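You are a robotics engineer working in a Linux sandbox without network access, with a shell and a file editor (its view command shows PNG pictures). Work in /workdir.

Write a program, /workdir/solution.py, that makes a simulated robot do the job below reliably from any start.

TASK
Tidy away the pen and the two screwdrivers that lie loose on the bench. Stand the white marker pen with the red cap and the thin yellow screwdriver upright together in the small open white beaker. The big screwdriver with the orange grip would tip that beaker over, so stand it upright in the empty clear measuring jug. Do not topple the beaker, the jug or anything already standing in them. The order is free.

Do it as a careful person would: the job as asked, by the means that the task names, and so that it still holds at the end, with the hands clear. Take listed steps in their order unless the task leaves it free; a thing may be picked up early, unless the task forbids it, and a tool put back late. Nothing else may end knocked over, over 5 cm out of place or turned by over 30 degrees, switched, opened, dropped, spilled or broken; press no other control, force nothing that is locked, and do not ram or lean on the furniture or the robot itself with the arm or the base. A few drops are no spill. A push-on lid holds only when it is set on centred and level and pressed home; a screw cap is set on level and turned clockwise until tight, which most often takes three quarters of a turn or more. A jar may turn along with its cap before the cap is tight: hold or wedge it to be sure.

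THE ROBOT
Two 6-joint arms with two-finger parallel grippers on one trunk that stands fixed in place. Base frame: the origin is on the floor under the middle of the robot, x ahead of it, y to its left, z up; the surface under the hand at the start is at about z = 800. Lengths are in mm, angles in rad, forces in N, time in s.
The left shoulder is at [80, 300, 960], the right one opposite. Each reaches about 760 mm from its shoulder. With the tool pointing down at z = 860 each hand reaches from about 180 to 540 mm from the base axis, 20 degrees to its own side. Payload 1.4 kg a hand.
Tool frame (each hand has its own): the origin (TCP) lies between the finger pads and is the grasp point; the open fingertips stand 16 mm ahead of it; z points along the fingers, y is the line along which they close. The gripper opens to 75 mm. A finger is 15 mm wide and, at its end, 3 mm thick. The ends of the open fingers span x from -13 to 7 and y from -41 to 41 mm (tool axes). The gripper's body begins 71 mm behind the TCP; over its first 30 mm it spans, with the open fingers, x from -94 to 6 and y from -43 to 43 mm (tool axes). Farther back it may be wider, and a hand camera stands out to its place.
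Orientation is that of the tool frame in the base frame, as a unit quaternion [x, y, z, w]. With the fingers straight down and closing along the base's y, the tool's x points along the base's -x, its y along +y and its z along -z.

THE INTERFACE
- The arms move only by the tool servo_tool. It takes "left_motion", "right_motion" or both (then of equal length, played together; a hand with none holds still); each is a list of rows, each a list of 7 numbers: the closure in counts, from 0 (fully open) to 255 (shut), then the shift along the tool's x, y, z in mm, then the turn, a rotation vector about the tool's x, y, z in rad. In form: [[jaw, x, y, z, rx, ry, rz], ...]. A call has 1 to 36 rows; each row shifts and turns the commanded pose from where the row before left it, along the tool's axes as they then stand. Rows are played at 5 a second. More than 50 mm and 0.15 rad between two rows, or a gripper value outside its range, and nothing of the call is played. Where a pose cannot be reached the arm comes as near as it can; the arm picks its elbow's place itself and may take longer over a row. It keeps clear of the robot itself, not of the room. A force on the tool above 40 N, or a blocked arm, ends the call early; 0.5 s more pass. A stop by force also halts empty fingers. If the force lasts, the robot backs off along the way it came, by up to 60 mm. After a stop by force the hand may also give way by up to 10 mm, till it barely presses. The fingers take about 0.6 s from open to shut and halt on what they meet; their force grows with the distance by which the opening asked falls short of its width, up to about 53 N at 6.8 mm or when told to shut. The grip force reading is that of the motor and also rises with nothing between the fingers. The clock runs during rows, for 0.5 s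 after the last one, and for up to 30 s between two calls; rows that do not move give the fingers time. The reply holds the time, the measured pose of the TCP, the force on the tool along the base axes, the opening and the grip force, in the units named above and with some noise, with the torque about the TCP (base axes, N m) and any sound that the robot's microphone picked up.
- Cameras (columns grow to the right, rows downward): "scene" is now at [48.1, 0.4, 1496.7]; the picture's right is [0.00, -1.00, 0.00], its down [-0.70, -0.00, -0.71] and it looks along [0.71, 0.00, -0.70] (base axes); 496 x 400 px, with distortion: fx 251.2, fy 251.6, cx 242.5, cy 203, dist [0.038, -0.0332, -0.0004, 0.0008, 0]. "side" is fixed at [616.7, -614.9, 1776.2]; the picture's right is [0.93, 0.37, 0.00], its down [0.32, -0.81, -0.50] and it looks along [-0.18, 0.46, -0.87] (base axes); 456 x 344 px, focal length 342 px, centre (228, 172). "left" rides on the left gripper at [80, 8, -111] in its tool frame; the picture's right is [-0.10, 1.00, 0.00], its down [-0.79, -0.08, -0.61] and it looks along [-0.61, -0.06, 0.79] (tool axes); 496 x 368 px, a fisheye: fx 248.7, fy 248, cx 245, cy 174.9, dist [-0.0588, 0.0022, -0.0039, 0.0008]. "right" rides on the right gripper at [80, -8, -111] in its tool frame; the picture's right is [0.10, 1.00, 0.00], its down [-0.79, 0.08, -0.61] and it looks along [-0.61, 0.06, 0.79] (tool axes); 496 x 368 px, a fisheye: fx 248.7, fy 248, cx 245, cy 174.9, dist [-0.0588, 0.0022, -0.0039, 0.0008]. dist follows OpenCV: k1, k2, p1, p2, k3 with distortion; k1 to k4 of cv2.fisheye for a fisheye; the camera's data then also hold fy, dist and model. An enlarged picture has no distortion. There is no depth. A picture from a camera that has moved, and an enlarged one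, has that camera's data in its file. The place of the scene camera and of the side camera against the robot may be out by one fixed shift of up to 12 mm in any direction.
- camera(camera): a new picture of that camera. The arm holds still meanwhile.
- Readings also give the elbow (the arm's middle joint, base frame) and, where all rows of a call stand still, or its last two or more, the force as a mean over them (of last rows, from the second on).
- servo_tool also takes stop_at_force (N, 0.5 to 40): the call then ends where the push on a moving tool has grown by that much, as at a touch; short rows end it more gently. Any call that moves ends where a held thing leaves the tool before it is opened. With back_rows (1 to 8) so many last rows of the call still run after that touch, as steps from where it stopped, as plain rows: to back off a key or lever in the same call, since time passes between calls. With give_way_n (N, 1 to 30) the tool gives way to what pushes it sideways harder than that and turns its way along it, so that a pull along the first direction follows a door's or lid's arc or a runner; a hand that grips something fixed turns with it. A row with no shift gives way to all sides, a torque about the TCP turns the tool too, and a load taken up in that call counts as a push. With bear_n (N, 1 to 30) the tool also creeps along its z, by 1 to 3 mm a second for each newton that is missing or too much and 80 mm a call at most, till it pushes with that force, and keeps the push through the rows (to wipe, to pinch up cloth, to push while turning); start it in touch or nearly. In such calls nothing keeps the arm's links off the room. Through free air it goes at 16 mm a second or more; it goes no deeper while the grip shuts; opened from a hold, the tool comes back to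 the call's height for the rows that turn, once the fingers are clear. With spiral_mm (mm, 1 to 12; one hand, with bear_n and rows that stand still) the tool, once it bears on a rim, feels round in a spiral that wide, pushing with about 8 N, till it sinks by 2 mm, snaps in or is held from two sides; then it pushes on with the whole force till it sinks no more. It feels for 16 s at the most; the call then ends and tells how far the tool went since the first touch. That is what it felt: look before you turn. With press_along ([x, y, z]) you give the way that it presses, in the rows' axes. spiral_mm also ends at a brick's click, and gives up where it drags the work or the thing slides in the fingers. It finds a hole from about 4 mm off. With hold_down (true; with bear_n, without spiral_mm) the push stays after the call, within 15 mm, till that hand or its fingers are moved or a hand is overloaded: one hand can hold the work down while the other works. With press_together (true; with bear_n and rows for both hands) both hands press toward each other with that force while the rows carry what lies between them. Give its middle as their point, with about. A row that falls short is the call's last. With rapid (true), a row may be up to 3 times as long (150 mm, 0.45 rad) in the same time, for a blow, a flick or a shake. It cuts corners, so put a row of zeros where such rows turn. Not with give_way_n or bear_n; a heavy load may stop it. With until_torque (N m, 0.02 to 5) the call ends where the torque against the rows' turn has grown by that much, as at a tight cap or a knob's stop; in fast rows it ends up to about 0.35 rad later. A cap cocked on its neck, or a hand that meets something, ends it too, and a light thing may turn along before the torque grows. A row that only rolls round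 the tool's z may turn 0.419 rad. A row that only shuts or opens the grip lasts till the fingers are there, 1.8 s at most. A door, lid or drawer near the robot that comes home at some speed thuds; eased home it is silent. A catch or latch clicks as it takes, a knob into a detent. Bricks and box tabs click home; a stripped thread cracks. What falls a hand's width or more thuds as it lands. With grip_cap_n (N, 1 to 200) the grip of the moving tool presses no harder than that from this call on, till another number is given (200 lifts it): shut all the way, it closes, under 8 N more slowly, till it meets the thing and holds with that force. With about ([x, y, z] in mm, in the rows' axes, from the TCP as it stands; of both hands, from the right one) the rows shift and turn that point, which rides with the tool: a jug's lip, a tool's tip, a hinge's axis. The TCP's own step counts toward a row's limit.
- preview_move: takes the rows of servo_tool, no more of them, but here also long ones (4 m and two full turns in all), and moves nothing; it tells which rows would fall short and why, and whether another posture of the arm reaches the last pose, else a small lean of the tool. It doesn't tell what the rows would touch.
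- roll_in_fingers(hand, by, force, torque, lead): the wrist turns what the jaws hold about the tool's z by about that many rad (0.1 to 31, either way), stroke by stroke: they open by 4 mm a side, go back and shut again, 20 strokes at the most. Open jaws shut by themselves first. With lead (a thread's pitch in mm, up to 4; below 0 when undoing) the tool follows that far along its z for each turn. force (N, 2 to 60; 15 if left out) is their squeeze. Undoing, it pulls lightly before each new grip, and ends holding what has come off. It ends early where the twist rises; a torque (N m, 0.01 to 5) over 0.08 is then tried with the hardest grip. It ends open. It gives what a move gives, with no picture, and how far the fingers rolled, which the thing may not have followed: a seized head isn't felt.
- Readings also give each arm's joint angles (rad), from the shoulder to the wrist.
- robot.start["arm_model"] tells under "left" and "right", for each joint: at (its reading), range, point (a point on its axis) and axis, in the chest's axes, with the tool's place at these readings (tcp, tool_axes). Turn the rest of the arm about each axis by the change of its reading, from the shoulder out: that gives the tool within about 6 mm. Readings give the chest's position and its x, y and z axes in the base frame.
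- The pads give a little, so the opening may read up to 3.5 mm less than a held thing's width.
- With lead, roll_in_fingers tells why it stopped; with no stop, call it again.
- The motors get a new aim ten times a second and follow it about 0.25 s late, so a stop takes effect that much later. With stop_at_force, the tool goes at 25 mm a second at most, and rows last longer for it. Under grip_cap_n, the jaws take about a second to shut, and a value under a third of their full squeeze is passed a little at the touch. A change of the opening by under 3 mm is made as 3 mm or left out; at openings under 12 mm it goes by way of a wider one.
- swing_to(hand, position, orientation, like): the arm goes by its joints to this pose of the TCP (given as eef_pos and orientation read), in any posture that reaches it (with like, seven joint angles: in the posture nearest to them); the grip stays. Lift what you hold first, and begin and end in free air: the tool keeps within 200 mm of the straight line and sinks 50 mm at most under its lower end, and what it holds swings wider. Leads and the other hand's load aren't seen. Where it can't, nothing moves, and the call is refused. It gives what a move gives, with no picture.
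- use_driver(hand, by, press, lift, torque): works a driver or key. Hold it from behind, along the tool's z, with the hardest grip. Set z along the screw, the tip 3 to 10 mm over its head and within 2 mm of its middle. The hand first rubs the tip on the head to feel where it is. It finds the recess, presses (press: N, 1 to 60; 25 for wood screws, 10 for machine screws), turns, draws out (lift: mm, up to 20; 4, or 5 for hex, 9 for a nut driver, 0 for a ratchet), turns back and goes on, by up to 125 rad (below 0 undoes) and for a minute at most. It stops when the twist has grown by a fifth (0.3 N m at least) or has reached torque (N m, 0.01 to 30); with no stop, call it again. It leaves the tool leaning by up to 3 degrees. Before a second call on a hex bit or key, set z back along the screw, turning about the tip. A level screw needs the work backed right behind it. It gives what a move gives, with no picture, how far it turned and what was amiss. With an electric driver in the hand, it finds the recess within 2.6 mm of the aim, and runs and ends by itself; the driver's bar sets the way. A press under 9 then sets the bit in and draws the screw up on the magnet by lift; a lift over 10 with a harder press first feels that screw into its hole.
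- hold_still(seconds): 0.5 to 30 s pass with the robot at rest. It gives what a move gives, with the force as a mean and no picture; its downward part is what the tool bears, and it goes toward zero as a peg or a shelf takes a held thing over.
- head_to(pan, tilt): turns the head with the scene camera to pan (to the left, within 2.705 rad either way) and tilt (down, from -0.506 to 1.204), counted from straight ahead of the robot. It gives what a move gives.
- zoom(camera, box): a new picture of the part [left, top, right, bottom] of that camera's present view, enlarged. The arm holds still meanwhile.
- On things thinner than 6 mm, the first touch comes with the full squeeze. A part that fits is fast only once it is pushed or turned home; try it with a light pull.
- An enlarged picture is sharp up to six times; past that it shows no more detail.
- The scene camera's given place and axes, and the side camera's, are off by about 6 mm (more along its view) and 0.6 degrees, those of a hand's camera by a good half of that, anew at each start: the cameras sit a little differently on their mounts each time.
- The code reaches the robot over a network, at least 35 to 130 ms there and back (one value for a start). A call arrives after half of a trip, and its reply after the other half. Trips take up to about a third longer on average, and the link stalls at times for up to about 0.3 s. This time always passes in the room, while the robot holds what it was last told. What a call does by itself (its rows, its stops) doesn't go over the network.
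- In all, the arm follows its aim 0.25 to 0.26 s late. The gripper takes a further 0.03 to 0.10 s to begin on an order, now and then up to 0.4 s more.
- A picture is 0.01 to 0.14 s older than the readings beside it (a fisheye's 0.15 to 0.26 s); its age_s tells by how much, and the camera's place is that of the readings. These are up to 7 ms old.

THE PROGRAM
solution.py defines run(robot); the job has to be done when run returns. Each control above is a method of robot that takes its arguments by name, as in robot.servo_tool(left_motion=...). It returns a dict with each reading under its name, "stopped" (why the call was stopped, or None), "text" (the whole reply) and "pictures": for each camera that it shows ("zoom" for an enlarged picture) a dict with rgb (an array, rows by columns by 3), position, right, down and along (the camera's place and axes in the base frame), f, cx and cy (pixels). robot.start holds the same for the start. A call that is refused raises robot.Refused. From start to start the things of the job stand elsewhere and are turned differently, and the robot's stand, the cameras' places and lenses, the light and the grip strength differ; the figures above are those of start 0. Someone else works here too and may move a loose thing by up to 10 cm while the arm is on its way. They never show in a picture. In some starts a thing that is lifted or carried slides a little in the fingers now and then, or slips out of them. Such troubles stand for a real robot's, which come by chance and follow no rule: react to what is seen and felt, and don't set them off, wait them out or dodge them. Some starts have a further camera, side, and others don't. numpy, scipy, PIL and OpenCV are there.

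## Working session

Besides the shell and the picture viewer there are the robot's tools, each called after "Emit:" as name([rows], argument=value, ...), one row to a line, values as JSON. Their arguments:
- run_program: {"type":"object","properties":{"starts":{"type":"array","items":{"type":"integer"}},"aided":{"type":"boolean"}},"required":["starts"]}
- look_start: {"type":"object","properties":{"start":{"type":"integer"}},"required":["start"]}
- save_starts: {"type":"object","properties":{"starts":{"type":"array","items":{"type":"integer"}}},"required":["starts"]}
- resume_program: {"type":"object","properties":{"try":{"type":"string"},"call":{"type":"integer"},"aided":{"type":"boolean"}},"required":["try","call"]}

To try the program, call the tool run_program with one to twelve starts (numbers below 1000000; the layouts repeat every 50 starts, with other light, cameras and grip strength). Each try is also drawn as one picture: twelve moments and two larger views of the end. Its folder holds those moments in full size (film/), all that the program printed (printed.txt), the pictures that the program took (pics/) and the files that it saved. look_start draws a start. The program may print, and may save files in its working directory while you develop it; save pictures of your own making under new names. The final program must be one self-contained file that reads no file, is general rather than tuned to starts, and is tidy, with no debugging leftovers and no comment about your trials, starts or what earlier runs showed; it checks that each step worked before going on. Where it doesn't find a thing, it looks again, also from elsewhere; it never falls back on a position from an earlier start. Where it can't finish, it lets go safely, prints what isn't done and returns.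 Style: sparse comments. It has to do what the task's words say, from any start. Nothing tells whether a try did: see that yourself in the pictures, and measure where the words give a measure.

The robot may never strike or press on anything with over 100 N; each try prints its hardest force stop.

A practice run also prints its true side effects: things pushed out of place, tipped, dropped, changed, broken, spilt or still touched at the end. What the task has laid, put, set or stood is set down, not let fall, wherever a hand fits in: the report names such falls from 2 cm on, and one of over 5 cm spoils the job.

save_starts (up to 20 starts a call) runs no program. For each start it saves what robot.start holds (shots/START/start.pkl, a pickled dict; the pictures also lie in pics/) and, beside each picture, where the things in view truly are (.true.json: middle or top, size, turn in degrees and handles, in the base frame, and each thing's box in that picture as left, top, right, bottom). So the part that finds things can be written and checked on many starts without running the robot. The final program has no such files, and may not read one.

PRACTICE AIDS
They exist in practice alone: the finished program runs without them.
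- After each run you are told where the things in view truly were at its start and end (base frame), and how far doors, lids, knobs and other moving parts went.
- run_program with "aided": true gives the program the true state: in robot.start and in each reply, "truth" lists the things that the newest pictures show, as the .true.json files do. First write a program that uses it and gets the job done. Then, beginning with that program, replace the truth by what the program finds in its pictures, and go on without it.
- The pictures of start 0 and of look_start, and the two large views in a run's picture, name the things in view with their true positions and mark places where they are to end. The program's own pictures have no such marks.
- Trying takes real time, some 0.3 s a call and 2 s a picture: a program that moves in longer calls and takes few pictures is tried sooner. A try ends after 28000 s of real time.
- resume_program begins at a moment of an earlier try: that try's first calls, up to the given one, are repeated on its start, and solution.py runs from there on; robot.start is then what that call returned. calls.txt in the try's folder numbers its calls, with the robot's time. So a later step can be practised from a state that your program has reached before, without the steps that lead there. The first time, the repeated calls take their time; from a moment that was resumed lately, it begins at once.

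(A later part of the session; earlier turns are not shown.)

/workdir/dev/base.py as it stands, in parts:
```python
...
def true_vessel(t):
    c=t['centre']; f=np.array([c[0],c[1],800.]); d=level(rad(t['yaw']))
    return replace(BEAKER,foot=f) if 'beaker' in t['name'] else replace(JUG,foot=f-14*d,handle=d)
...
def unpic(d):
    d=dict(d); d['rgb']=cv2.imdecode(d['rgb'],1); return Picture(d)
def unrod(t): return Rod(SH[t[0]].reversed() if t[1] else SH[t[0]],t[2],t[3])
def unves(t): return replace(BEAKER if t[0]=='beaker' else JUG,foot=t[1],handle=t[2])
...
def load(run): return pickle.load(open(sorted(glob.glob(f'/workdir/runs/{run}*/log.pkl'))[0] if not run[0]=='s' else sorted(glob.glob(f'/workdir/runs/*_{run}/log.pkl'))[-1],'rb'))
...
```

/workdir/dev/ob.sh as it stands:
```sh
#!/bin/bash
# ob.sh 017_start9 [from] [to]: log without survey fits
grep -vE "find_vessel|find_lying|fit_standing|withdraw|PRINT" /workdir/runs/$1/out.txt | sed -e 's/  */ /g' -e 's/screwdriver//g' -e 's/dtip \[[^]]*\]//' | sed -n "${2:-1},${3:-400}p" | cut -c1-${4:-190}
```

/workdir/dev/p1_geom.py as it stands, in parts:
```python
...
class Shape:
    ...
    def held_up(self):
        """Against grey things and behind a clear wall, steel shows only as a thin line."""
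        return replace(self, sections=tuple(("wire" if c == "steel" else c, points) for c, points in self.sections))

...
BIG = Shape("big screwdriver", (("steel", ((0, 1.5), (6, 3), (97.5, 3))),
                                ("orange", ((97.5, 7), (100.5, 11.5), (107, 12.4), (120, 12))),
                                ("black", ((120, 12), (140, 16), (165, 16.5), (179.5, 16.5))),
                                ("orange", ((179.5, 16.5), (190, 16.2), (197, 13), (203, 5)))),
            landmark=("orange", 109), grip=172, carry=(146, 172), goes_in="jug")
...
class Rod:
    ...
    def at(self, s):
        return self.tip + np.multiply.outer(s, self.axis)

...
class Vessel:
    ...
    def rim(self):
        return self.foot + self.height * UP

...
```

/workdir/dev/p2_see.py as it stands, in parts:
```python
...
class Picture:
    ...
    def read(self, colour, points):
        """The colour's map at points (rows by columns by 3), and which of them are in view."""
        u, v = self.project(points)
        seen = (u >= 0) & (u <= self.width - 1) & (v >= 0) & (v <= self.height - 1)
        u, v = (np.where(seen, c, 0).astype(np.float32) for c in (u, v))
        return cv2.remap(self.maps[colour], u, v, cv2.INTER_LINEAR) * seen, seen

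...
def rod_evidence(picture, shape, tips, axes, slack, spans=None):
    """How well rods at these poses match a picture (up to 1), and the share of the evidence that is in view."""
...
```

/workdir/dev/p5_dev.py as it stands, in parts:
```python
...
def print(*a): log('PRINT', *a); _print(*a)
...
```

```bash
cd /workdir/dev; ./ob.sh 029_start120 1 400 200 | head -n -88 | tail -32; cat sv.py; cat p2_see.py
```

```text
[ 209.7 #205] see_below big  q 0.82 d [ 0.7 -2.9 -1.1] ang 0.4 err [ 5. -11.9 6.8] #109
[ 211.2 #207] check_vessel beaker q 0.67 d [0.4 0.1 0. ] at [478.4 118.3 800. ] err [ 6.4 -14.7] #110
[ 211.2 #208] check_vessel jug q 0.60 d [-0. -0.2 0. ] at [484. -46.4 800. ] err [ 1.4 -15.6] #111
[ 211.2 #208] come_over (1.7s)
[ 218.8 #217] descend height -5.1 off [-0.2 -0.1 -5.1] lag [ -0.7 2.3 -12.5] (0.0s)
[ 219.5 #219] reach_down big  q 0.83 d [-1.7 1.6 4.9] ang 0.4 err [ 3. -10.3 7.1] #112
[ 221.2 #220] set_opening 0 -> width 32.1 (0.0s)
[ 223.7 #223] see_in_hand big  q 0.71 d [-1.7 1.9 -0. ] ang 4.3 err [ 2.7 -11.1 3.4] #113
[ 223.7 #223] pick pinch 174.9 at [ 0. -1.1 2.6] axis [-0.95, -0.08, -0.31] w 32.1 (0.2s)
[ 223.7 #224] check_vessel beaker q 0.68 d [0.1 0. 0. ] at [478.5 118.3 800. ] err [ 6.5 -14.7] #114
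[ 223.7 #225] check_vessel jug q 0.59 d [0.1 0. 0. ] at [484.1 -46.4 800. ] err [ 1.6 -15.6] #115
[ 243.0 #232] aim_camera jug q 0.68 turn [-1.4 2. 1.4] range 12.7 #116
[ 243.9 #234] see_in_hand big  q 0.66 d [-1.3 1.7 0.2] ang 0.8 err [-5. 7.9 16.5] #117
[ 243.9 #235] check_vessel jug q 0.57 d [-0.2 0.1 0. ] at [483.9 -46.3 800. ] err [ 1.3 -15.5] #118
[ 243.9 #237] aim_camera jug q 0.58 turn [-0.2 0.1 0.2] range 4.6 #119
[ 243.9 #237] locate big  q 0.30 d [18.7 5.5 -6.4] ang 0.9 relerr [12.9 30.1 5.9] tip [-22.3 -21.4 194.4] ax [0.17, 0.1] views 2 #120
[ 248.2 #242] aim_camera jug q 0.64 turn [-1.3 1.2 1. ] range 13.4 #121
[ 249.2 #244] see_in_hand big  q 0.65 d [0. 0.2 0.3] ang 1.0 err [-3.7 10.1 15.5] #122
[ 249.2 #245] check_vessel jug q 0.57 d [ 0.1 -0. 0. ] at [484. -46.4 800. ] err [ 1.4 -15.5] #123
[ 249.2 #247] aim_camera jug q 0.55 turn [-0.3 0.9 0.5] range 1.7 #124
[ 249.2 #247] locate big  q 0.33 d [ 15.5 -10. -1.3] ang 7.7 relerr [11.9 26.1 10.3] tip [-28.5 -4.2 198. ] ax [0.19, -0.1] views 2 #125
[ 255.1 #252] aim_camera jug q 0.68 turn [-1.5 2.8 1.6] range 11.9 #126
[ 256.0 #254] see_in_hand big  q 0.70 d [-0. 0. 0.1] ang 0.6 err [-3.2 -0.1 16.3] #127
[ 256.0 #255] check_vessel jug q 0.58 d [-0.3 0.1 0. ] at [483.7 -46.2 800. ] err [ 1.2 -15.4] #128
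[ 256.0 #257] aim_camera jug q 0.61 turn [-0.5 0.8 0.7] range 6.2 #129
[ 256.0 #257] locate big  q 0.35 d [12.1 24.8 -7.9] ang 1.6 relerr [ 7. 42.1 4.4] tip [-14.9 -12.4 192.2] ax [0.2, 0.08] views 2 #130
[ 257.5 #258] bring_over_vessel pinch 174.2 droop 11.9 cost 0.68 spot [ 4.3 2.5 11. ] axis [0.17, 0.1, 0.98] way [-0.03, -0.02, 1.0] z [0.39, 0.78, -0.49] shift [ -8.5 -41.5 0. ] (2.0s)
[ 257.5 #259] check_vessel jug q 0.57 d [ 0.2 -0.1 0. ] at [471.8 -71.2 800. ] err [-10.8 -40.4] #131
[ 257.5 #261] aim_camera jug q 0.49 turn [1. 1.2 2.7] range 11.1 #132
[ 257.5 #261] locate big  q 0.38 d [0.1 9.2 8.2] ang 3.9 relerr [ 4.1 58.8 13.2] tip [-11.1 15. 179.1] ax [0.22, 0.04] views 2 #133
[ 262.3 #267] check_vessel jug q 0.52 d [ 1.1 -5.7 0. ] at [472.8 -86.1 800. ] err [ -8.6 -52.1] #134
[ 262.3 #269] aim_camera jug q 0.49 turn [1.6 0.5 2.5] range 21.1 #135
exec(open('/workdir/dev/base.py').read())
# usage: sv.py run cols scale i,j,k
L=load(sys.argv[1]); show(L,[int(i) for i in sys.argv[4].split(',')],int(sys.argv[2]),float(sys.argv[3]))


# ---------------------------------------------------------------- pictures

MAT_CHROMA = np.array([0.47, 0.15], np.float32)


def ramp(x, zero, one):
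    return np.clip((x - zero) / (one - zero), 0, 1)


def colour_cast(chroma):
    """The camera's cast: the small shift at which a picture shows most of both grey and the mat's colour."""
    bins = np.linspace(-1, 1, 101)
    counts = np.histogram2d(*chroma.T, bins=(bins, bins))[0]
    share = np.log(ndimage.gaussian_filter(counts, 2) / max(len(chroma), 1) + 1e-4)
    casts = np.stack(np.meshgrid(bins[1:], bins[1:], indexing="ij"), -1) - 0.01
    merit = share + ndimage.shift(share, -50 * MAT_CHROMA, order=1, mode="nearest") - 12 * (casts ** 2).sum(2)
    return casts[np.unravel_index(merit.argmax(), merit.shape)]


class Picture:
    """A picture as soft maps of the colours that matter, to be read at points in space."""

    def __init__(self, data, shift=0.0):
        self.data = data
        self.eye = np.array(data["position"], float) + shift
        self.axes = np.array([data["right"], data["down"], data["along"]], float)
        self.height, self.width = data["rgb"].shape[:2]

    @cached_property
    def maps(self):
        light = np.log(cv2.GaussianBlur(self.data["rgb"].astype(np.float32), (0, 0), 0.8) + 6)
        chroma = light[..., [0, 2]] - light[..., [1]]
        value = light.mean(2)
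        chroma -= colour_cast(chroma[value > 3][::5])
        mat = (np.abs(chroma - MAT_CHROMA).max(2) < 0.17) & (value > 3)
        if mat.mean() > 0.04:
            chroma -= np.median(chroma[mat], axis=0) - MAT_CHROMA
            value -= np.median(value[mat])
        else:
            value -= np.log(55)
        red, blue = chroma[..., 0], chroma[..., 1]
        vivid = np.hypot(red, blue)
        grey = ramp(vivid, 0.36, 0.16)
        maps = {
            "mat": ramp(np.hypot(red - MAT_CHROMA[0], blue - MAT_CHROMA[1]), 0.24, 0.12),
            "red": ramp(red, 0.62, 0.98) * ramp(blue, -0.75, -0.45),
            "yellow": ramp(blue, -0.35, -0.95) * ramp(red, 0.46, 0.32) * ramp(red, -0.2, 0),
            "orange": ramp(blue, -0.02, -0.28) * ramp(red, 0.2, 0.32) * ramp(blue + red, -0.4, -0.2),
            "white": grey * ramp(value, 0.05, 0.5),
            "black": grey * ramp(value, 0.45, 0.1),
            "steel": ramp(vivid, 0.45, 0.2),
            "haze": ramp(red, 0.44, 0.3) * ramp(red, 0.02, 0.1) * ramp(np.abs(blue - 0.3 * red), 0.16, 0.08),
            "teal": ramp(red, -0.2, -0.4) * ramp(np.abs(blue), 0.25, 0.15),
            "dull": -vivid,
            "gleam": ramp(cv2.morphologyEx(value, cv2.MORPH_TOPHAT, np.ones((7, 7))), 0.02, 0.15),
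        }
        maps["wire"] = np.maximum(ramp(cv2.morphologyEx(value, cv2.MORPH_BLACKHAT, np.ones((13, 13))), 0.03, 0.18),
                                  cv2.morphologyEx(maps["steel"], cv2.MORPH_TOPHAT, np.ones((13, 13))))
        return {name: m.astype(np.float32) for name, m in maps.items()}

    def posed(self, eye, axes):
        """The same picture with its camera at another pose, or at one pose for each row of points."""
        other = copy(self)
        other.eye, other.axes, other.maps = eye, axes, self.maps
        return other

    def project(self, points):
        x, y, z = np.moveaxis((points - self.eye) @ self.axes.swapaxes(-1, -2), -1, 0)
        data, k = self.data, self.data.get("dist")
        if data.get("model") == "fisheye":
            r = np.hypot(x, y) + 1e-9
            t = np.minimum(np.arctan2(r, z), 1.4)
            scale = t * (1 + t * t * (k[0] + t * t * (k[1] + t * t * (k[2] + t * t * k[3])))) / r
        else:
            scale = 1 / np.maximum(z, 1e-3)
            if k is not None:
                r2 = np.minimum((x * x + y * y) * scale ** 2, 1.7)
                scale = scale * (1 + k[0] * r2 + k[1] * r2 * r2)
        return data["cx"] + data["f"] * x * scale, data["cy"] + data.get("fy", data["f"]) * y * scale

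    def read(self, colour, points):
        """The colour's map at points (rows by columns by 3), and which of them are in view."""
        u, v = self.project(points)
        seen = (u >= 0) & (u <= self.width - 1) & (v >= 0) & (v <= self.height - 1)
        u, v = (np.where(seen, c, 0).astype(np.float32) for c in (u, v))
        return cv2.remap(self.maps[colour], u, v, cv2.INTER_LINEAR) * seen, seen

    def contrast(self, colour, inside, outside):
        (a, seen_a), (b, seen_b) = self.read(colour, inside), self.read(colour, outside)
        return (a - b) * (seen_a & seen_b), seen_a & seen_b

    def box(self, points, pad, most=5.5):
        """A box to enlarge, at most so many times, that holds these points."""
        uv = np.array(self.project(np.asarray(points))).T
        low, high, size = uv.min(0) - pad, uv.max(0) + pad, np.array([self.width, self.height])
        span = size * np.clip(((high - low) / size).max(), 1 / most, 0.9)
        corner = np.clip((low + high - span) / 2, 0, size - span)
        return [int(c) for c in (*corner, *(corner + span))]


def climb(score, spread, rounds=8, first=1500):
    """Cross-entropy search round zero; score(offsets, slack) judges edges 'slack' mm to either side."""
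    rng = np.random.default_rng(0)
    trials = rng.normal(size=(first, len(spread)))
    trials[0] = 0
    for slack in np.geomspace(3.5, 1.0, rounds):
        merit = score(trials * spread, slack) - 0.004 * (trials ** 2).sum(1)
        elite = trials[np.argsort(-merit)[:24]]
        cover = 1.5 * np.cov(elite.T) + 1e-5 * np.eye(len(spread))
        trials = np.vstack([elite, elite[rng.integers(12, size=300)]
                            + 0.6 * rng.multivariate_normal(np.zeros(len(spread)), cover, 300)])
    return elite[:6].mean(0) * spread


def rod_evidence(picture, shape, tips, axes, slack, spans=None):
    """How well rods at these poses match a picture (up to 1), and the share of the evidence that is in view."""
    normal = unit(np.cross(axes, tips - picture.eye))
    distance = np.linalg.norm(np.cross(axes, tips - picture.eye), axis=1)[:, None]
    foot = ((picture.eye - tips) * axes).sum(1)[:, None]

    def slope(s):
        return (s - foot) / distance

    def points(s, aside):
        return tips[:, None] + (s + 0 * foot)[..., None] * axes[:, None] + aside[None, :, None] * normal[:, None]

    def used(s):
        return np.any([(a <= s) & (s <= b) for a, b in spans or [(0, shape.length)]], axis=0)

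    total, in_view, whole = 0.0, 0.0, 0.0
    for k, (colour, outline) in enumerate(shape.sections):
        along, radii = np.array(outline, float).T
        s = np.repeat(np.linspace(along[0] + 3, along[-1] - 3, int((along[-1] - along[0]) / 8) + 2), 2)
        side = np.resize([-1.0, 1.0], len(s))
        r = np.interp(s, along, radii)
        within = np.maximum(r - slack, 0)
        pairs = [(points(s + np.sqrt(r * r - within ** 2) * slope(s), side * within), points(s, side * (r + slack)),
                  used(s) * np.sqrt(along[-1] - along[0]) / len(s))]
        for end, way in ((0, -1), (-1, 1)):
            painted = 0 <= k + way < len(shape.sections) and shape.sections[k + way][1][-1 - end][1] > 0.8 * radii[end]
            if painted:
                edge = along[end] + radii[end] * slope(along[end])
            else:
                edge = way * np.max(way * along + radii * np.abs(slope(along)), axis=1, keepdims=True)
            steps = way * np.array([1, 2.5]) * slack * np.hypot(1, slope(along[end]))
            pairs.append((points(edge - steps, np.zeros(2)), points(edge + steps, np.zeros(2)),
                          used(along[end]) * np.full(2, 0.3 if colour in ("steel", "wire") else 0.8)))
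        inside, outside = (np.concatenate([p[i] for p in pairs], axis=1) for i in (0, 1))
        weights = np.concatenate([p[2] for p in pairs]) * COLOUR_WEIGHT[colour]
        contrast, seen = picture.contrast(colour, inside, outside)
        total, in_view, whole = total + contrast @ weights, in_view + seen @ weights, whole + weights.sum()
    return total / whole, in_view / whole


def fit_rod(pictures, guess, pivot, shifts, turns, spans=None, penalty=None):
    """Fits a rod near a guess. Shifts and turns about its pivot are vectors, as long as the doubt along them."""
    shifts, turns = np.reshape(shifts, (-1, 3)), np.reshape(turns, (-1, 3))

    def poses(offsets):
        axes = Rotation.from_rotvec(offsets[:, len(shifts):] @ turns).apply(guess.axis)
        return guess.at(pivot) + offsets[:, :len(shifts)] @ shifts - pivot * axes, axes

    def score(offsets, slack):
        tips, axes = poses(offsets)
        merit = sum(rod_evidence(picture, guess.shape, tips, axes, slack, spans)[0] for picture in pictures)
        return merit - penalty(tips, axes) if penalty else merit

    tips, axes = poses(climb(score, np.ones(len(shifts) + len(turns)))[None])
    evidence, in_view = np.mean([rod_evidence(p, guess.shape, tips, axes, 2.2, spans) for p in pictures], axis=0)
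    return Rod(guess.shape, tips[0], axes[0]), evidence[0] / max(in_view[0], 0.5)


def fit_lying(picture, guess, doubt):
    """A hand's camera is near enough to tell the rod's height as well."""
    shifts = np.diag([doubt, doubt, 9.0]) if picture.data.get("model") == "fisheye" else doubt * LEVEL
    return fit_rod([picture], guess, 0.6 * guess.shape.length, shifts, rad(doubt / 2) * UP)


def best_fit(fits):
    return max(fits, key=lambda fit: fit[1], default=(None, 0.0))


def fit_either_way(picture, guess, doubt):
    flipped = Rod(guess.shape, guess.at(2 * guess.shape.landmark[1]), -guess.axis)
    return best_fit(fit_lying(picture, rod, doubt) for rod in (guess, flipped))


def fit_standing(pictures, guess, vessel):
    shape = guess.shape
    s = np.array([2.0, vessel.depth - 2])

    def through_wall(tips, axes):
        room = vessel.room((tips[:, None] + s[:, None] * axes[:, None]).reshape(-1, 3)).reshape(-1, 2)
        return 0.02 * np.maximum(shape.radius_at(s) - room - vessel.wall, 0).sum(1)

    seen_from = 0 if vessel.clear else vessel.height
    upright = Rod(shape, vessel.foot + vessel.floor * UP, UP)
    return best_fit(fit_rod(pictures, rod, 0, doubt * vessel.foot_radius * LEVEL, rad(lean) * LEVEL,
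                            [(seen_from, shape.length)], through_wall)
                    for rod, doubt, lean in ((guess, 0.2, 9), (upright, 0.5, 20)))


def fit_held(pictures, guess, pinch, vessel, doubt):
    """Fits a rod that is held over or in a vessel, leaving out what the fingers and the vessel hide."""
    shape, hidden = guess.shape, 0 if vessel.clear else vessel.rim[2] - guess.tip[2]
    shifts = doubt * (np.eye(3) if len(pictures) > 1 else LEVEL)
    turns = rad(doubt / 3) * LEVEL * (hidden < 10)
    rod, quality = fit_rod(pictures, replace(guess, shape=shape.held_up() if vessel.clear else shape), pinch,
                           shifts, turns, [(hidden, pinch - 14), (pinch + 10, shape.length)])
    return replace(rod, shape=shape), quality


def bench_grid(step):
    x, y = np.meshgrid(np.arange(200, 900, step), np.arange(-800, 800, step), indexing="ij")
    return np.stack([x, y, np.full(x.shape, BENCH)], -1).astype(float)


def distinct_best(merit, places, count):
    """Indices of the highest merits that lie well apart."""
    chosen = []
    for i in np.argsort(-merit)[:2000]:
        if merit[i] > 0.15 and all(np.linalg.norm(places[i] - places[j]) > 50 for j in chosen):
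            chosen.append(i)
            if len(chosen) == count:
                break
    return chosen


def search_rod(picture, shape):
    """Likely places of a rod lying on the bench, with their quality."""
    colour, middle = shape.landmark
    grid = bench_grid(4.0) + shape.radius * UP
    hue = picture.read(colour, grid)[0]
    mat = ndimage.uniform_filter(picture.read("mat", grid)[0], 17)
    depth = ndimage.distance_transform_edt(hue > 0.5)
    likely = (depth > 0) & (depth >= ndimage.maximum_filter(depth, 3)) & (depth * 4 < shape.radius + 8)
    places = grid[likely][np.argsort(-mat[likely])[:500]]
    if not len(places):
        return []
    axes = np.tile(level(rad(np.arange(0, 360, 7.5))), (len(places), 1))
    places = np.repeat(places, 48, axis=0)
    merit = rod_evidence(picture, shape, places - middle * axes, axes, 3.5)[0]
    return [fit_either_way(picture, Rod(shape, places[i] - middle * axes[i], axes[i]), 7)
            for i in distinct_best(merit, places, 3)]


def vessel_evidence(picture, vessel, feet, slack):
    """How well the outline of a vessel standing at these places matches a picture (up to 1)."""
    slack = slack * vessel.rim_radius / 24
    rays = feet[:, None] - picture.eye
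    far = np.arctan2(rays[..., 1], rays[..., 0])
    angle = np.r_[np.linspace(-1.4, 1.4, 12), np.pi + np.linspace(-1.4, 1.4, 14), np.repeat([-1, 1], 8) * np.pi / 2]
    height = np.r_[np.ones(12), np.zeros(14), np.tile(np.linspace(0.1, 0.9, 8), 2)] * vessel.height
    radius = vessel.radius_at(BENCH + height)[:, None]
    centres, outward = feet[:, None] + height[:, None] * UP, level(far + angle)
    inside, outside = centres + (radius - slack) * outward, centres + (radius + slack) * outward
    return picture.contrast(vessel.colour, inside, outside)[0].mean(1)


def rim_evidence(picture, vessel, feet, slack):
    """How well the bright line of a clear vessel's rim matches a picture."""
    centres, outward = feet[:, None] + vessel.height * UP, level(rad(np.arange(0, 360, 8)))
    on, outside = (centres + (vessel.rim_radius + by) * outward for by in (-1, 2.5 * slack + 2))
    return picture.contrast("gleam", on, outside)[0].mean(1)


def vessel_merit(picture, vessel, feet, slack):
    merit = vessel_evidence(picture, vessel, feet, slack)
    return merit + 1.5 * rim_evidence(picture, vessel, feet, slack) if vessel.clear else merit


def fit_vessel(picture, guess, doubt=8.0):
    def feet(offsets):
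        return guess.foot + offsets @ LEVEL

    offset = climb(lambda offsets, slack: vessel_merit(picture, guess, feet(offsets), slack), np.full(2, doubt))
    return replace(guess, foot=feet(offset)), vessel_evidence(picture, guess, feet(offset[None]), 2.5)[0]


def aim_camera(picture, vessel):
    """Refits the pose of a hand's camera, so that the picture shows a vessel where it is known to be."""
    def posed(offsets):
        eye = picture.eye + offsets[..., 3:] * unit(vessel.rim - picture.eye)
        axes = picture.axes @ Rotation.from_rotvec(offsets[..., :3]).as_matrix()
        return picture.posed(eye[:, None] if offsets.ndim > 1 else eye, axes)

    def score(offsets, slack):
        return vessel_merit(posed(offsets), vessel, np.tile(vessel.foot, (len(offsets), 1)), slack)

    aimed = posed(climb(score, np.r_[np.full(3, rad(3)), 8], first=4000))
    return aimed, vessel_evidence(aimed, vessel, vessel.foot[None], 2.5)[0]


def search_vessel(picture, kind):
    """Likely places of a vessel, with their quality."""
    grid = bench_grid(4.0)
    filled = np.all([picture.read(kind.colour, grid + t * kind.height * UP)[0] > 0.3 for t in (0, 0.15)], axis=0)
    places = grid[filled][:30000]
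    if not len(places):
        return []
    merit = vessel_evidence(picture, kind, places, 4.0)
    return [fit_vessel(picture, replace(kind, foot=places[i]), 4) for i in distinct_best(merit, places, 3)]


def find_handle(picture, jug):
    """The direction in which a clear bar dulls what lies behind it."""
    ways = level(rad(np.arange(0, 360, 3)))
    path = np.array([(93, h) for h in range(40, 125, 7)] + [(r, 130) for r in (68, 75, 82)], float)
    bar = jug.foot + path[:, :1] * ways[:, None] + path[:, 1:] * UP
    along = np.where(path[:, 1:] < 130, UP, ways[:, None])
    aside = 13 * unit(np.cross(along, bar - picture.eye))
    duller = np.minimum(*[picture.contrast("dull", bar, bar + side * aside)[0] for side in (-1, 1)])
    return ways[np.argmax(np.clip(duller, -0.03, 0.1).mean(1))]


class BenchMap:
    """Where the bench is, where it is bare, and where unknown things stand on it."""
    STEP = 4.0

    def __init__(self, pictures, things):
        grid = bench_grid(self.STEP)
        self.origin = grid[0, 0]
        mat, haze, teal = (np.max([p.read(c, grid)[0] for p in pictures], axis=0) > 0.5
                           for c in ("mat", "haze", "teal"))
        rays = (pictures[0].eye - grid) / (pictures[0].eye[2] - BENCH)
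        known = np.zeros_like(mat)
        for thing in things:
            for height in range(0, 150, 12):
                known |= thing.distance((grid + height * rays).reshape(-1, 3)).reshape(mat.shape) < 10
        wide = ndimage.binary_opening(mat, iterations=5)
        top = np.zeros(mat.shape, np.uint8)
        if wide.any():
            cv2.fillConvexPoly(top, cv2.convexHull(np.argwhere(wide)[:, ::-1].astype(np.int32)), 1)
        top, inner = top > 0, ndimage.binary_erosion(top, iterations=4)
        bare = ~ndimage.binary_opening(~(mat | haze | known)) & top
        flat = ndimage.binary_closing(teal | bare, iterations=2) | bare
        self.to_anything = self.STEP * ndimage.distance_transform_edt(bare)
        self.to_clutter = self.STEP * ndimage.distance_transform_edt(flat | ~inner)

    def look_up(self, field, points):
        index = np.rint((points - self.origin)[:, :2] / self.STEP).astype(int)
        return field[tuple(np.clip(index, 0, np.array(field.shape) - 1).T)]


class View:
    """A camera that stays put: its whole picture, and fresh enlargements of it."""

    def __init__(self, robot, camera, shift=0.0):
        self.robot, self.camera, self.shift = robot, camera, shift
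        self.data = robot.camera(camera=camera)["pictures"][camera]

    @property
    def whole(self):
        return Picture(self.data, self.shift)

    def enlarged(self, box):
        return Picture(self.robot.zoom(camera=self.camera, box=box)["pictures"]["zoom"], self.shift)

    def close_up(self, points, pad=12):
        return self.enlarged(self.whole.box(points, pad))

    def tiles(self):
        if self.camera != "scene":
            return [self.whole]
        size = np.tile(self.data["rgb"].shape[1::-1], 2)
        return [self.enlarged([int(c) for c in size * (left, 0.24, left + 0.435, 0.675)]) for left in (0.1, 0.465)]
```

```bash
cd /workdir/dev; cat base.py; cat p5_dev.py; python sv.py 029_start120 4 0.8 118,119,120,128,129,130,135,136
```

```text
import sys,time,pickle,glob; sys.path.insert(0,'/workdir/dev')
from tab import truth
for f in ('p1_geom','p2_see','p3_plan'): exec(compile(open(f'/workdir/dev/{f}.py').read(),f,'exec'))
NAMES={'marker pen':PEN,'precision driver':THIN,'cross screwdriver':BIG}
np.set_printoptions(precision=1,suppress=True,linewidth=170)
def true_rod(t):
    sh=NAMES[t['name']]; y,e=rad(t['yaw']),rad(t['tilt']); d=level(y)*np.cos(e)
    d=d+np.sin(e)*UP*(1 if sh is PEN else -1); ax=d if sh is PEN else -d
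    return Rod(sh,np.array(t['centre'])-ax*sh.length/2,ax)
def true_vessel(t):
    c=t['centre']; f=np.array([c[0],c[1],800.]); d=level(rad(t['yaw']))
    return replace(BEAKER,foot=f) if 'beaker' in t['name'] else replace(JUG,foot=f-14*d,handle=d)
def draw(pic,things,scale=1.0,gamma=0.8):
    im=cv2.resize((255*(pic.data['rgb'][...,::-1]/255.)**gamma).astype(np.uint8),None,fx=scale,fy=scale,interpolation=cv2.INTER_CUBIC)
    def line(P,col=(0,255,0)):
        u,v=pic.project(np.array(P)); 
        cv2.polylines(im,[np.rint(((np.c_[u,v].clip(-3e3,3e3)+.5)*scale-.5)*8).astype(np.int32)],False,col,1,cv2.LINE_AA,3)
    for t in things:
        if isinstance(t,Rod):
            n=unit(np.cross(t.axis,t.tip-pic.eye)); m=np.cross(n,t.axis); o=t.shape.outline
            for sg in(-1,1): line(t.at(o[:,0])+sg*o[:,1:]*n)
            a=np.linspace(0,6.3,20)[:,None]
            for c,pts in t.shape.sections:
                for s,r in (pts[0],pts[-1]): line(t.at(s)+r*(np.cos(a)*n+np.sin(a)*m),(255,255,0))
        else:
            c=level(np.linspace(0,6.3,40)); line(t.foot+t.foot_radius*c); line(t.rim+t.rim_radius*c)
            if t.handle is not None: line([t.foot+r*t.handle+h*UP for r,h in((60,130),(93,130),(93,35))])
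    return im
def sheet(ims,cols,out='/workdir/dev/m1.png'):
    h=max(i.shape[0] for i in ims); w=max(i.shape[1] for i in ims); M=np.zeros(((len(ims)+cols-1)//cols*h,cols*w,3),np.uint8)
    for k,i in enumerate(ims): M[k//cols*h:k//cols*h+i.shape[0],k%cols*w:k%cols*w+i.shape[1]]=i
    cv2.imwrite(out,M)
SH={s.name:s for s in SHAPES}
def unpic(d):
    d=dict(d); d['rgb']=cv2.imdecode(d['rgb'],1); return Picture(d)
def unrod(t): return Rod(SH[t[0]].reversed() if t[1] else SH[t[0]],t[2],t[3])
def unves(t): return replace(BEAKER if t[0]=='beaker' else JUG,foot=t[1],handle=t[2])
class FakeArm:
    def __init__(s,h): s.hand=h; s.q=PARKED; s.width=75
    def balls(s): return arm_balls(s.hand,s.q,s.width)
def world_from(e):
    w=World({h:FakeArm(h) for h in SIDE}); pics=[unpic(p) for p in e['pics']]
    for t in e['things']:
        if len(t)==4: w.rods[t[0]]=unrod(t)
        else: w.vessels[t[0]]=unves(t)
    w.bench=BenchMap(pics,[*w.rods.values(),*w.vessels.values()]); w.eye=pics[0].eye; return w
def load(run): return pickle.load(open(sorted(glob.glob(f'/workdir/runs/{run}*/log.pkl'))[0] if not run[0]=='s' else sorted(glob.glob(f'/workdir/runs/*_{run}/log.pkl'))[-1],'rb'))
def show(L,idx,cols=4,scale=0.8,out='/workdir/dev/m1.png'):
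    ims=[]
    for i in idx:
        e=L[i]
        if e['tag']=='map': ims+=[draw(unpic(p),[unrod(t) if len(t)==4 else unves(t) for t in e['things']],scale) for p in e['pics']]; continue
        im=draw(unpic(e['pic']),[unrod(e['fit']) if 'fit' in e else unves(e['vessel'])],scale)
        cv2.putText(im,f"{i} {e['tag']} {e['q']:.2f}",(4,14),0,0.45,(0,255,255),1); ims.append(im)
        ims+=[draw(unpic(p),[unrod(e['fit'])],scale) for p in e.get('more',[])]
    sheet(ims,cols,out)
import json
exec(compile(open('/workdir/dev/p4_job.py').read(),'p4_job','exec'))
def pic(run,name):
    f=glob.glob(f'/workdir/runs/{run}/pics/{name}*.png')[0]; d=json.load(open(f[:-3]+'json')); d['rgb']=cv2.imread(f)[...,::-1].copy(); return Picture(d)
def world_of(run,a='011',b='012'):
    P=[pic(run,a),pic(run,b)]; w=World({h:FakeArm(h) for h in SIDE}); w.eye=P[0].eye
    for k in (BEAKER,JUG):
        v,q=best_fit(f for p in P for f in search_vessel(p,k))
        if k is JUG: v=replace(v,handle=find_handle(max(P,key=lambda p:vessel_evidence(p,v,v.foot[None],2.5)[0]),v))
        w.vessels[k.name]=v
    for s in SHAPES:
        r,q=best_fit(f for p in P for f in search_rod(p,s))
        if q>0.5: w.rods[s.name]=r
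    w.bench=BenchMap(P,[*w.rods.values(),*w.vessels.values()]); return w


# ======== dev only
import pickle, sys, time, traceback
_out = open('out.txt', 'w', buffering=1)
_LOG = []; _T = {}; _S = dict(t=0.0, robot=None, job=None, calls=0)
_N = {'marker pen': 'marker pen', 'thin screwdriver': 'precision driver', 'big screwdriver': 'cross screwdriver', 'beaker': 'concentrate beaker', 'jug': 'measuring jug'}
np.set_printoptions(precision=1, suppress=True, linewidth=200)
_print = print
def log(*a): _print(f"[{_S['t']:6.1f} #{_S['calls']}]", *a, file=_out)
def print(*a): log('PRINT', *a); _print(*a)
class _Robot:
    def __init__(s, r): s.r = r; s.start = r.start; s.Refused = r.Refused
    def __getattr__(s, n):
        f = getattr(s.r, n)
        def g(**k):
            rep = f(**k); _S['calls'] += 1; _S['t'] = rep.get('time', _S['t'])
            for t in rep.get('truth') or []: _T[t['name']] = t
            if rep.get('stopped'): log('STOP', rep['stopped'])
            return rep
        return g
def _small(p):
    d = dict(p.data); d['rgb'] = cv2.imencode('.jpg', d['rgb'], [cv2.IMWRITE_JPEG_QUALITY, 97, cv2.IMWRITE_JPEG_SAMPLING_FACTOR, cv2.IMWRITE_JPEG_SAMPLING_FACTOR_444])[1]; d['position'] = p.eye; d['right'], d['down'], d['along'] = p.axes; return d
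def _who():
    names = [f.name for f in traceback.extract_stack()]
    return None if any(n.startswith('search_') for n in names) else [n for n in names if n in vars(Job) or n in ('fit_standing',)][-1]
_fr, _fv = fit_rod, fit_vessel
def _pack(r): return (r.shape.name, r.shape.turned, r.tip, r.axis)
def fit_rod(pictures, guess, pivot, *a, **k):
    r, q = _fr(pictures, guess, pivot, *a, **k); w = _who()
    if w:
        t = _T.get(_N[r.shape.name]); c = r.at(r.shape.length / 2 - 6 * (r.shape.name == BIG.name) * (-1 if r.shape.turned else 1)); e = ''
        if t: e = f"err {c - t['centre']}"
        if t and w == 'locate':
            v = _S['job'].world.vessels[r.shape.goes_in]; tv = _T[_N[v.name]]
            e = f"relerr {c - t['centre'] - (v.foot - tv['centre'] + (14 * level(rad(tv['yaw'])) if v.name == 'jug' else 0)) * (1, 1, 0)} tip {r.tip - v.foot} ax {np.round(r.axis[:2], 2).tolist()} views {len(pictures)}"
        log('   ', w, r.shape.name, f'q {q:.2f}', 'd', r.at(pivot) - guess.at(pivot), f'ang {np.degrees(np.arccos(min(1, r.axis @ guess.axis))):.1f}', e, f'#{len(_LOG)}')
        _LOG.append(dict(tag=w, pic=_small(pictures[0]), more=[_small(p) for p in pictures[1:]], guess=_pack(guess), fit=_pack(r), q=q, pivot=pivot, truth=dict(_T), t=_S['t'], arms={h: (a.P, a.R, a.width) for h, a in _S['job'].arms.items()},
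                         vessels={n: (n, v.foot, v.handle) for n, v in _S['job'].world.vessels.items()}))
    return r, q
_ac = aim_camera
def aim_camera(picture, vessel):
    p, q = _ac(picture, vessel)
    log('    aim_camera', vessel.name, f'q {q:.2f}', 'turn', np.degrees(Rotation.from_matrix(picture.axes.T @ p.axes).as_rotvec()), f'range {np.linalg.norm(p.eye - picture.eye):.1f}', f'#{len(_LOG)}')
    _LOG.append(dict(tag='aim_camera', pic=_small(p), raw=(picture.eye, picture.axes), vessel=(vessel.name, vessel.foot, vessel.handle), q=q, truth=dict(_T), t=_S['t']))
    return p, q
def fit_vessel(picture, guess, *a, **k):
    v, q = _fv(picture, guess, *a, **k); w = _who()
    if w:
        t = _T.get(_N[v.name]); e = ''
        if t: e = 'err ' + str((v.foot - t['centre'] + (14 * level(rad(t['yaw'])) if v.name == 'jug' else 0))[:2])
        log('   ', w, v.name, f'q {q:.2f}', 'd', v.foot - guess.foot, 'at', v.foot, e, f'#{len(_LOG)}')
        _LOG.append(dict(tag=w, pic=_small(picture), vessel=(v.name, v.foot, v.handle), q=q, truth=dict(_T), t=_S['t']))
    return v, q
def _trace(cls, name, show=None):
    f = getattr(cls, name)
    def g(self, *a, **k):
        t0 = time.process_time()
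        try: r = f(self, *a, **k)
        except Setback as e: log(name, 'SETBACK', e); raise
        log(name, show(self, r, *a) if show else '', f'({time.process_time() - t0:.1f}s)'); return r
    setattr(cls, name, g)
_trace(Job, 'choose_grasp', lambda s, g, rod: f'{rod.shape.name} {g.hand} turned={g.rod.shape.turned} slant {np.degrees(g.slant):.0f} cost {g.cost:.2f} later {g.later_cost:.2f} lay {g.lay_at[0] if g.lay_at else None}')
_trace(World, 'placing', None) if 0 else None
_trace(Job, 'survey', lambda s, r: f'left {[x.name for x in s.left_to_do()]} shift {s.scene_shift}')
_trace(Job, 'pick', lambda s, _, arm, g: f'pinch {arm.held.pinch:.1f} at {arm.held.at(arm.held.pinch)} axis {np.round(arm.held.axis, 2).tolist()} w {arm.width}')
_trace(Job, 'steer', lambda s, n, arm, p, h: f'{h:.0f} views {n} droop {arm.droop:.1f}')
_trace(Job, 'bring_over_vessel', lambda s, p, arm: f'pinch {arm.held.pinch:.1f} droop {arm.droop:.1f} cost {p.cost:.2f} spot {p.rod.tip} axis {np.round(p.rod.axis, 2).tolist()} way {np.round(p.way, 2).tolist()} z {np.round(arm.R[:, 2], 2).tolist()} shift {s.scene_shift}')
_trace(Arm, 'descend', lambda s, h, P, *a: f'height {h:.1f} off {s.P - P} lag {s.aim[0] - s.P}')
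_trace(Arm, 'set_opening', lambda s, _, o: f'{o:.0f} -> width {s.width}')
_trace(Job, 'withdraw', lambda s, _, arm: f'{arm.hand} parked {arm.parked}')
_li = Job.lower_in
def _l(self, arm, placing):
    _li(self, arm, placing); keep = copy(self.world.vessels), copy(self.world.rods)
    if _T: self.locate(arm, placing.held, 4)
Job.lower_in = _l
for _n in ('come_over', 'tip_aside', 'lay', 'lower_in', 'stand'): _trace(Job, _n)
_init = Job.__init__
def _i(self, robot): _init(self, robot); _S['job'] = self
Job.__init__ = _i
_bm = BenchMap.__init__
def _b(self, pictures, things):
    _bm(self, pictures, things)
    _LOG.append(dict(tag='map', pics=[_small(p) for p in pictures], t=_S['t'], things=[_pack(t) if isinstance(t, Rod) else (t.name, t.foot, t.handle) for t in things], truth=dict(_T)))
BenchMap.__init__ = _b
_run = run
def run(robot):
    try: _run(_Robot(robot))
    except Exception: log('CRASH', traceback.format_exc()); _print('CRASH')
    finally: pickle.dump(_LOG, open('log.pkl', 'wb'))
```

View /workdir/dev/m1.png

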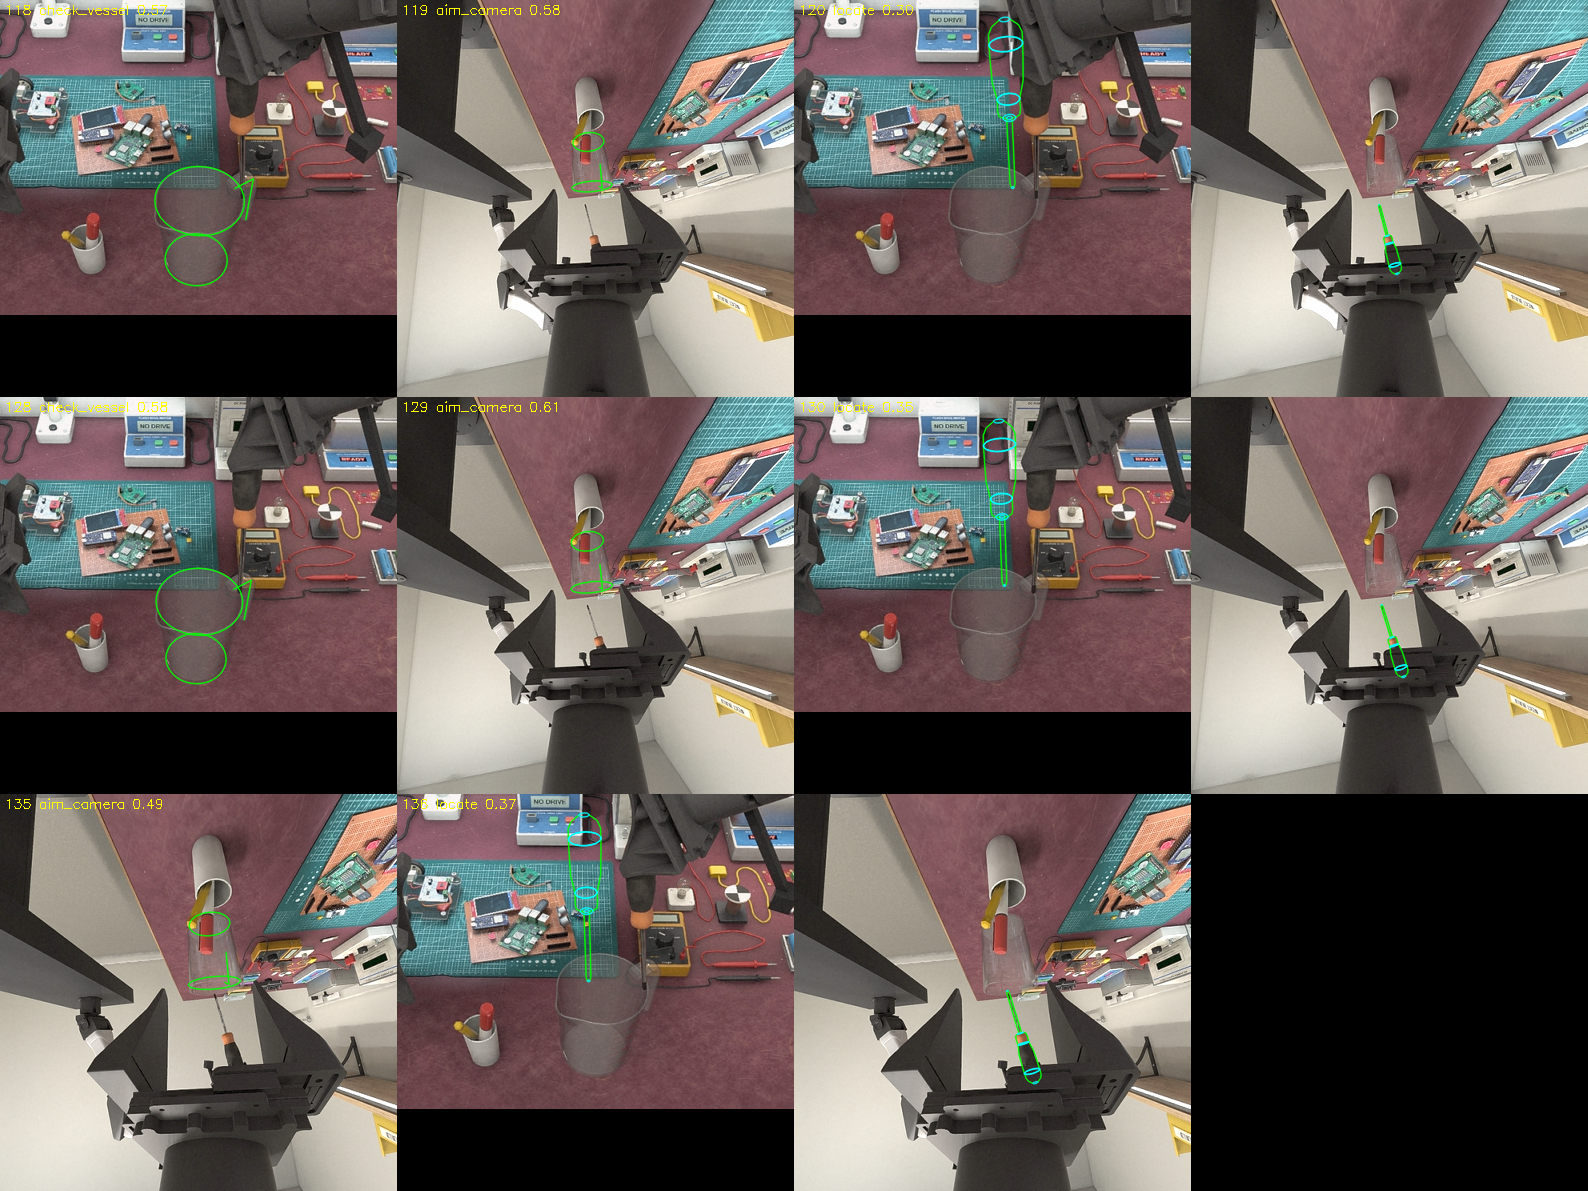

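```bash
cd /workdir/dev; nproc; ls ../runs/*/log.pkl | wc -l; cat > t36.py <<'EOF'
exec(open('/workdir/dev/base.py').read())
from multiprocessing import Pool
TN={'marker pen':'marker pen','thin screwdriver':'precision driver','big screwdriver':'cross screwdriver','beaker':'concentrate beaker','jug':'measuring jug'}
def cases(f):
    L=pickle.load(open(f,'rb')); out=[]
    for i,e in enumerate(L):
        if e['tag']=='locate' and e.get('more') and TN[e['fit'][0]] in e['truth']:
            r=unrod(e['fit']); v=unves(e['vessels'][r.shape.goes_in]); t=e['truth'][TN[r.shape.name]]; tv=true_vessel(e['truth'][TN[v.name]])
            c=r.at(r.shape.length/2-6*(r.shape.name==BIG.name))
            rel=c-t['centre']-(v.foot-tv.foot)
            pics=[unpic(e['pic'])]+[unpic(p) for p in e['more']]
            g=unrod(e['guess']); hidden=0 if v.clear else v.rim[2]-g.tip[2]
            sh=r.shape.held_up() if v.clear else r.shape
            qs=[]
            for p in pics:
                a,b=rod_evidence(p,sh,r.tip[None],r.axis[None],2.2,[(hidden,e['pivot']-14),(e['pivot']+10,r.shape.length)]); qs.append(a[0]/max(b[0],.5))
            out.append((f.split('/')[-2],i,r.shape.name[:4],round(e['q'],2),np.round(qs,2),rel,round(g.tip[2]-v.rim[2])))
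    return out
fs=sorted(glob.glob('/workdir/runs/02[1-9]_*/log.pkl'))
with Pool(4) as p: R=[c for o in p.map(cases,fs) for c in o]
pickle.dump(R,open('tmp/loc.pkl','wb'))
print(len(R))
np.set_printoptions(precision=2)
for c in R:
    if np.hypot(*c[5][:2])>13 or min(c[4])<0.22: print(*c)
EOF
time python t36.py
```

```text
2
84
472
024_start34 121 thin 0.49 [0.79 0.18] [ 1.4  -0.14  1.97] -30
024_start84 110 thin 0.5 [0.99 0.01] [-0.25 -0.79  0.73] -58
024_start84 113 thin 0.5 [0.98 0.01] [-2.12 -0.76  1.51] -63
024_start86 153 big  0.47 [0.5  0.43] [13.66 -3.39 -8.31] 23
024_start87 79 big  0.56 [0.53 0.59] [15.86 -0.85 -9.11] 24
024_start87 82 big  0.58 [0.53 0.61] [15.64  0.57 -7.96] 23
024_start87 85 big  0.59 [0.56 0.62] [16.2   0.69 -8.73] 17
025_start137 180 big  0.37 [0.73 0.  ] [3.4  2.65 3.29] 13
025_start37 165 big  0.47 [0.37 0.56] [14.44 -0.12 -3.32] 25
025_start86 165 big  0.48 [0.55 0.42] [13.61 -3.76 -8.89] 24
025_start86 177 big  0.46 [0.53 0.39] [ 15.95  -4.42 -11.57] 18
025_start87 154 big  0.54 [0.48 0.6 ] [ 18.04  -0.68 -11.02] 26
025_start87 157 big  0.56 [0.54 0.58] [15.14 -0.05 -9.42] 22
025_start87 160 big  0.59 [0.55 0.62] [15.45  0.17 -7.9 ] 18
026_start114 69 thin 0.55 [0.82 0.28] [ 27.02   6.1  -21.86] 48
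026_start136 113 thin 0.46 [0.47 0.45] [12.58  4.2   3.74] 49
026_start136 125 thin 0.53 [0.42 0.63] [12.67  4.4   3.74] 57
029_start1021 86 thin 0.49 [0.86 0.11] [ 7.33  1.87 -5.92] 58
029_start1026 63 mark 0.33 [0.21 0.45] [-2.09 -2.72  2.57] -62
029_start103 141 big  0.38 [0.44 0.32] [14.09 -0.48 -7.56] 57
029_start118 130 big  0.35 [0.7 0. ] [ 14.12  -1.33 -12.28] 58
029_start118 135 big  0.3 [0.56 0.05] [-9.47 10.47  4.44] 54
029_start120 73 thin 0.59 [0.97 0.21] [ 7.18  1.6  -6.53] 53
029_start120 120 big  0.3 [0.   0.59] [12.86 30.08  5.93] 56
029_start120 125 big  0.33 [0.09 0.57] [11.89 26.05 10.3 ] 54
029_start120 130 big  0.35 [0.1 0.6] [ 6.95 42.13  4.41] 55
029_start120 133 big  0.38 [0.07 0.69] [ 4.14 58.84 13.22] 26
029_start120 136 big  0.37 [0.06 0.68] [ 2.97 67.83 14.38] 18
029_start120 147 big  0.36 [0.09 0.63] [ 3.35 52.88 21.35] 48
029_start120 150 big  0.32 [0.07 0.56] [ 2.46 43.52 11.33] 23
029_start120 157 big  0.37 [0.19 0.56] [ 7.81 42.57 19.85] 58
029_start120 160 big  0.34 [0.05 0.62] [ 1.14 52.09 14.98] 19
real	0m15.233s
user	0m25.170s
sys	0m3.631s
```

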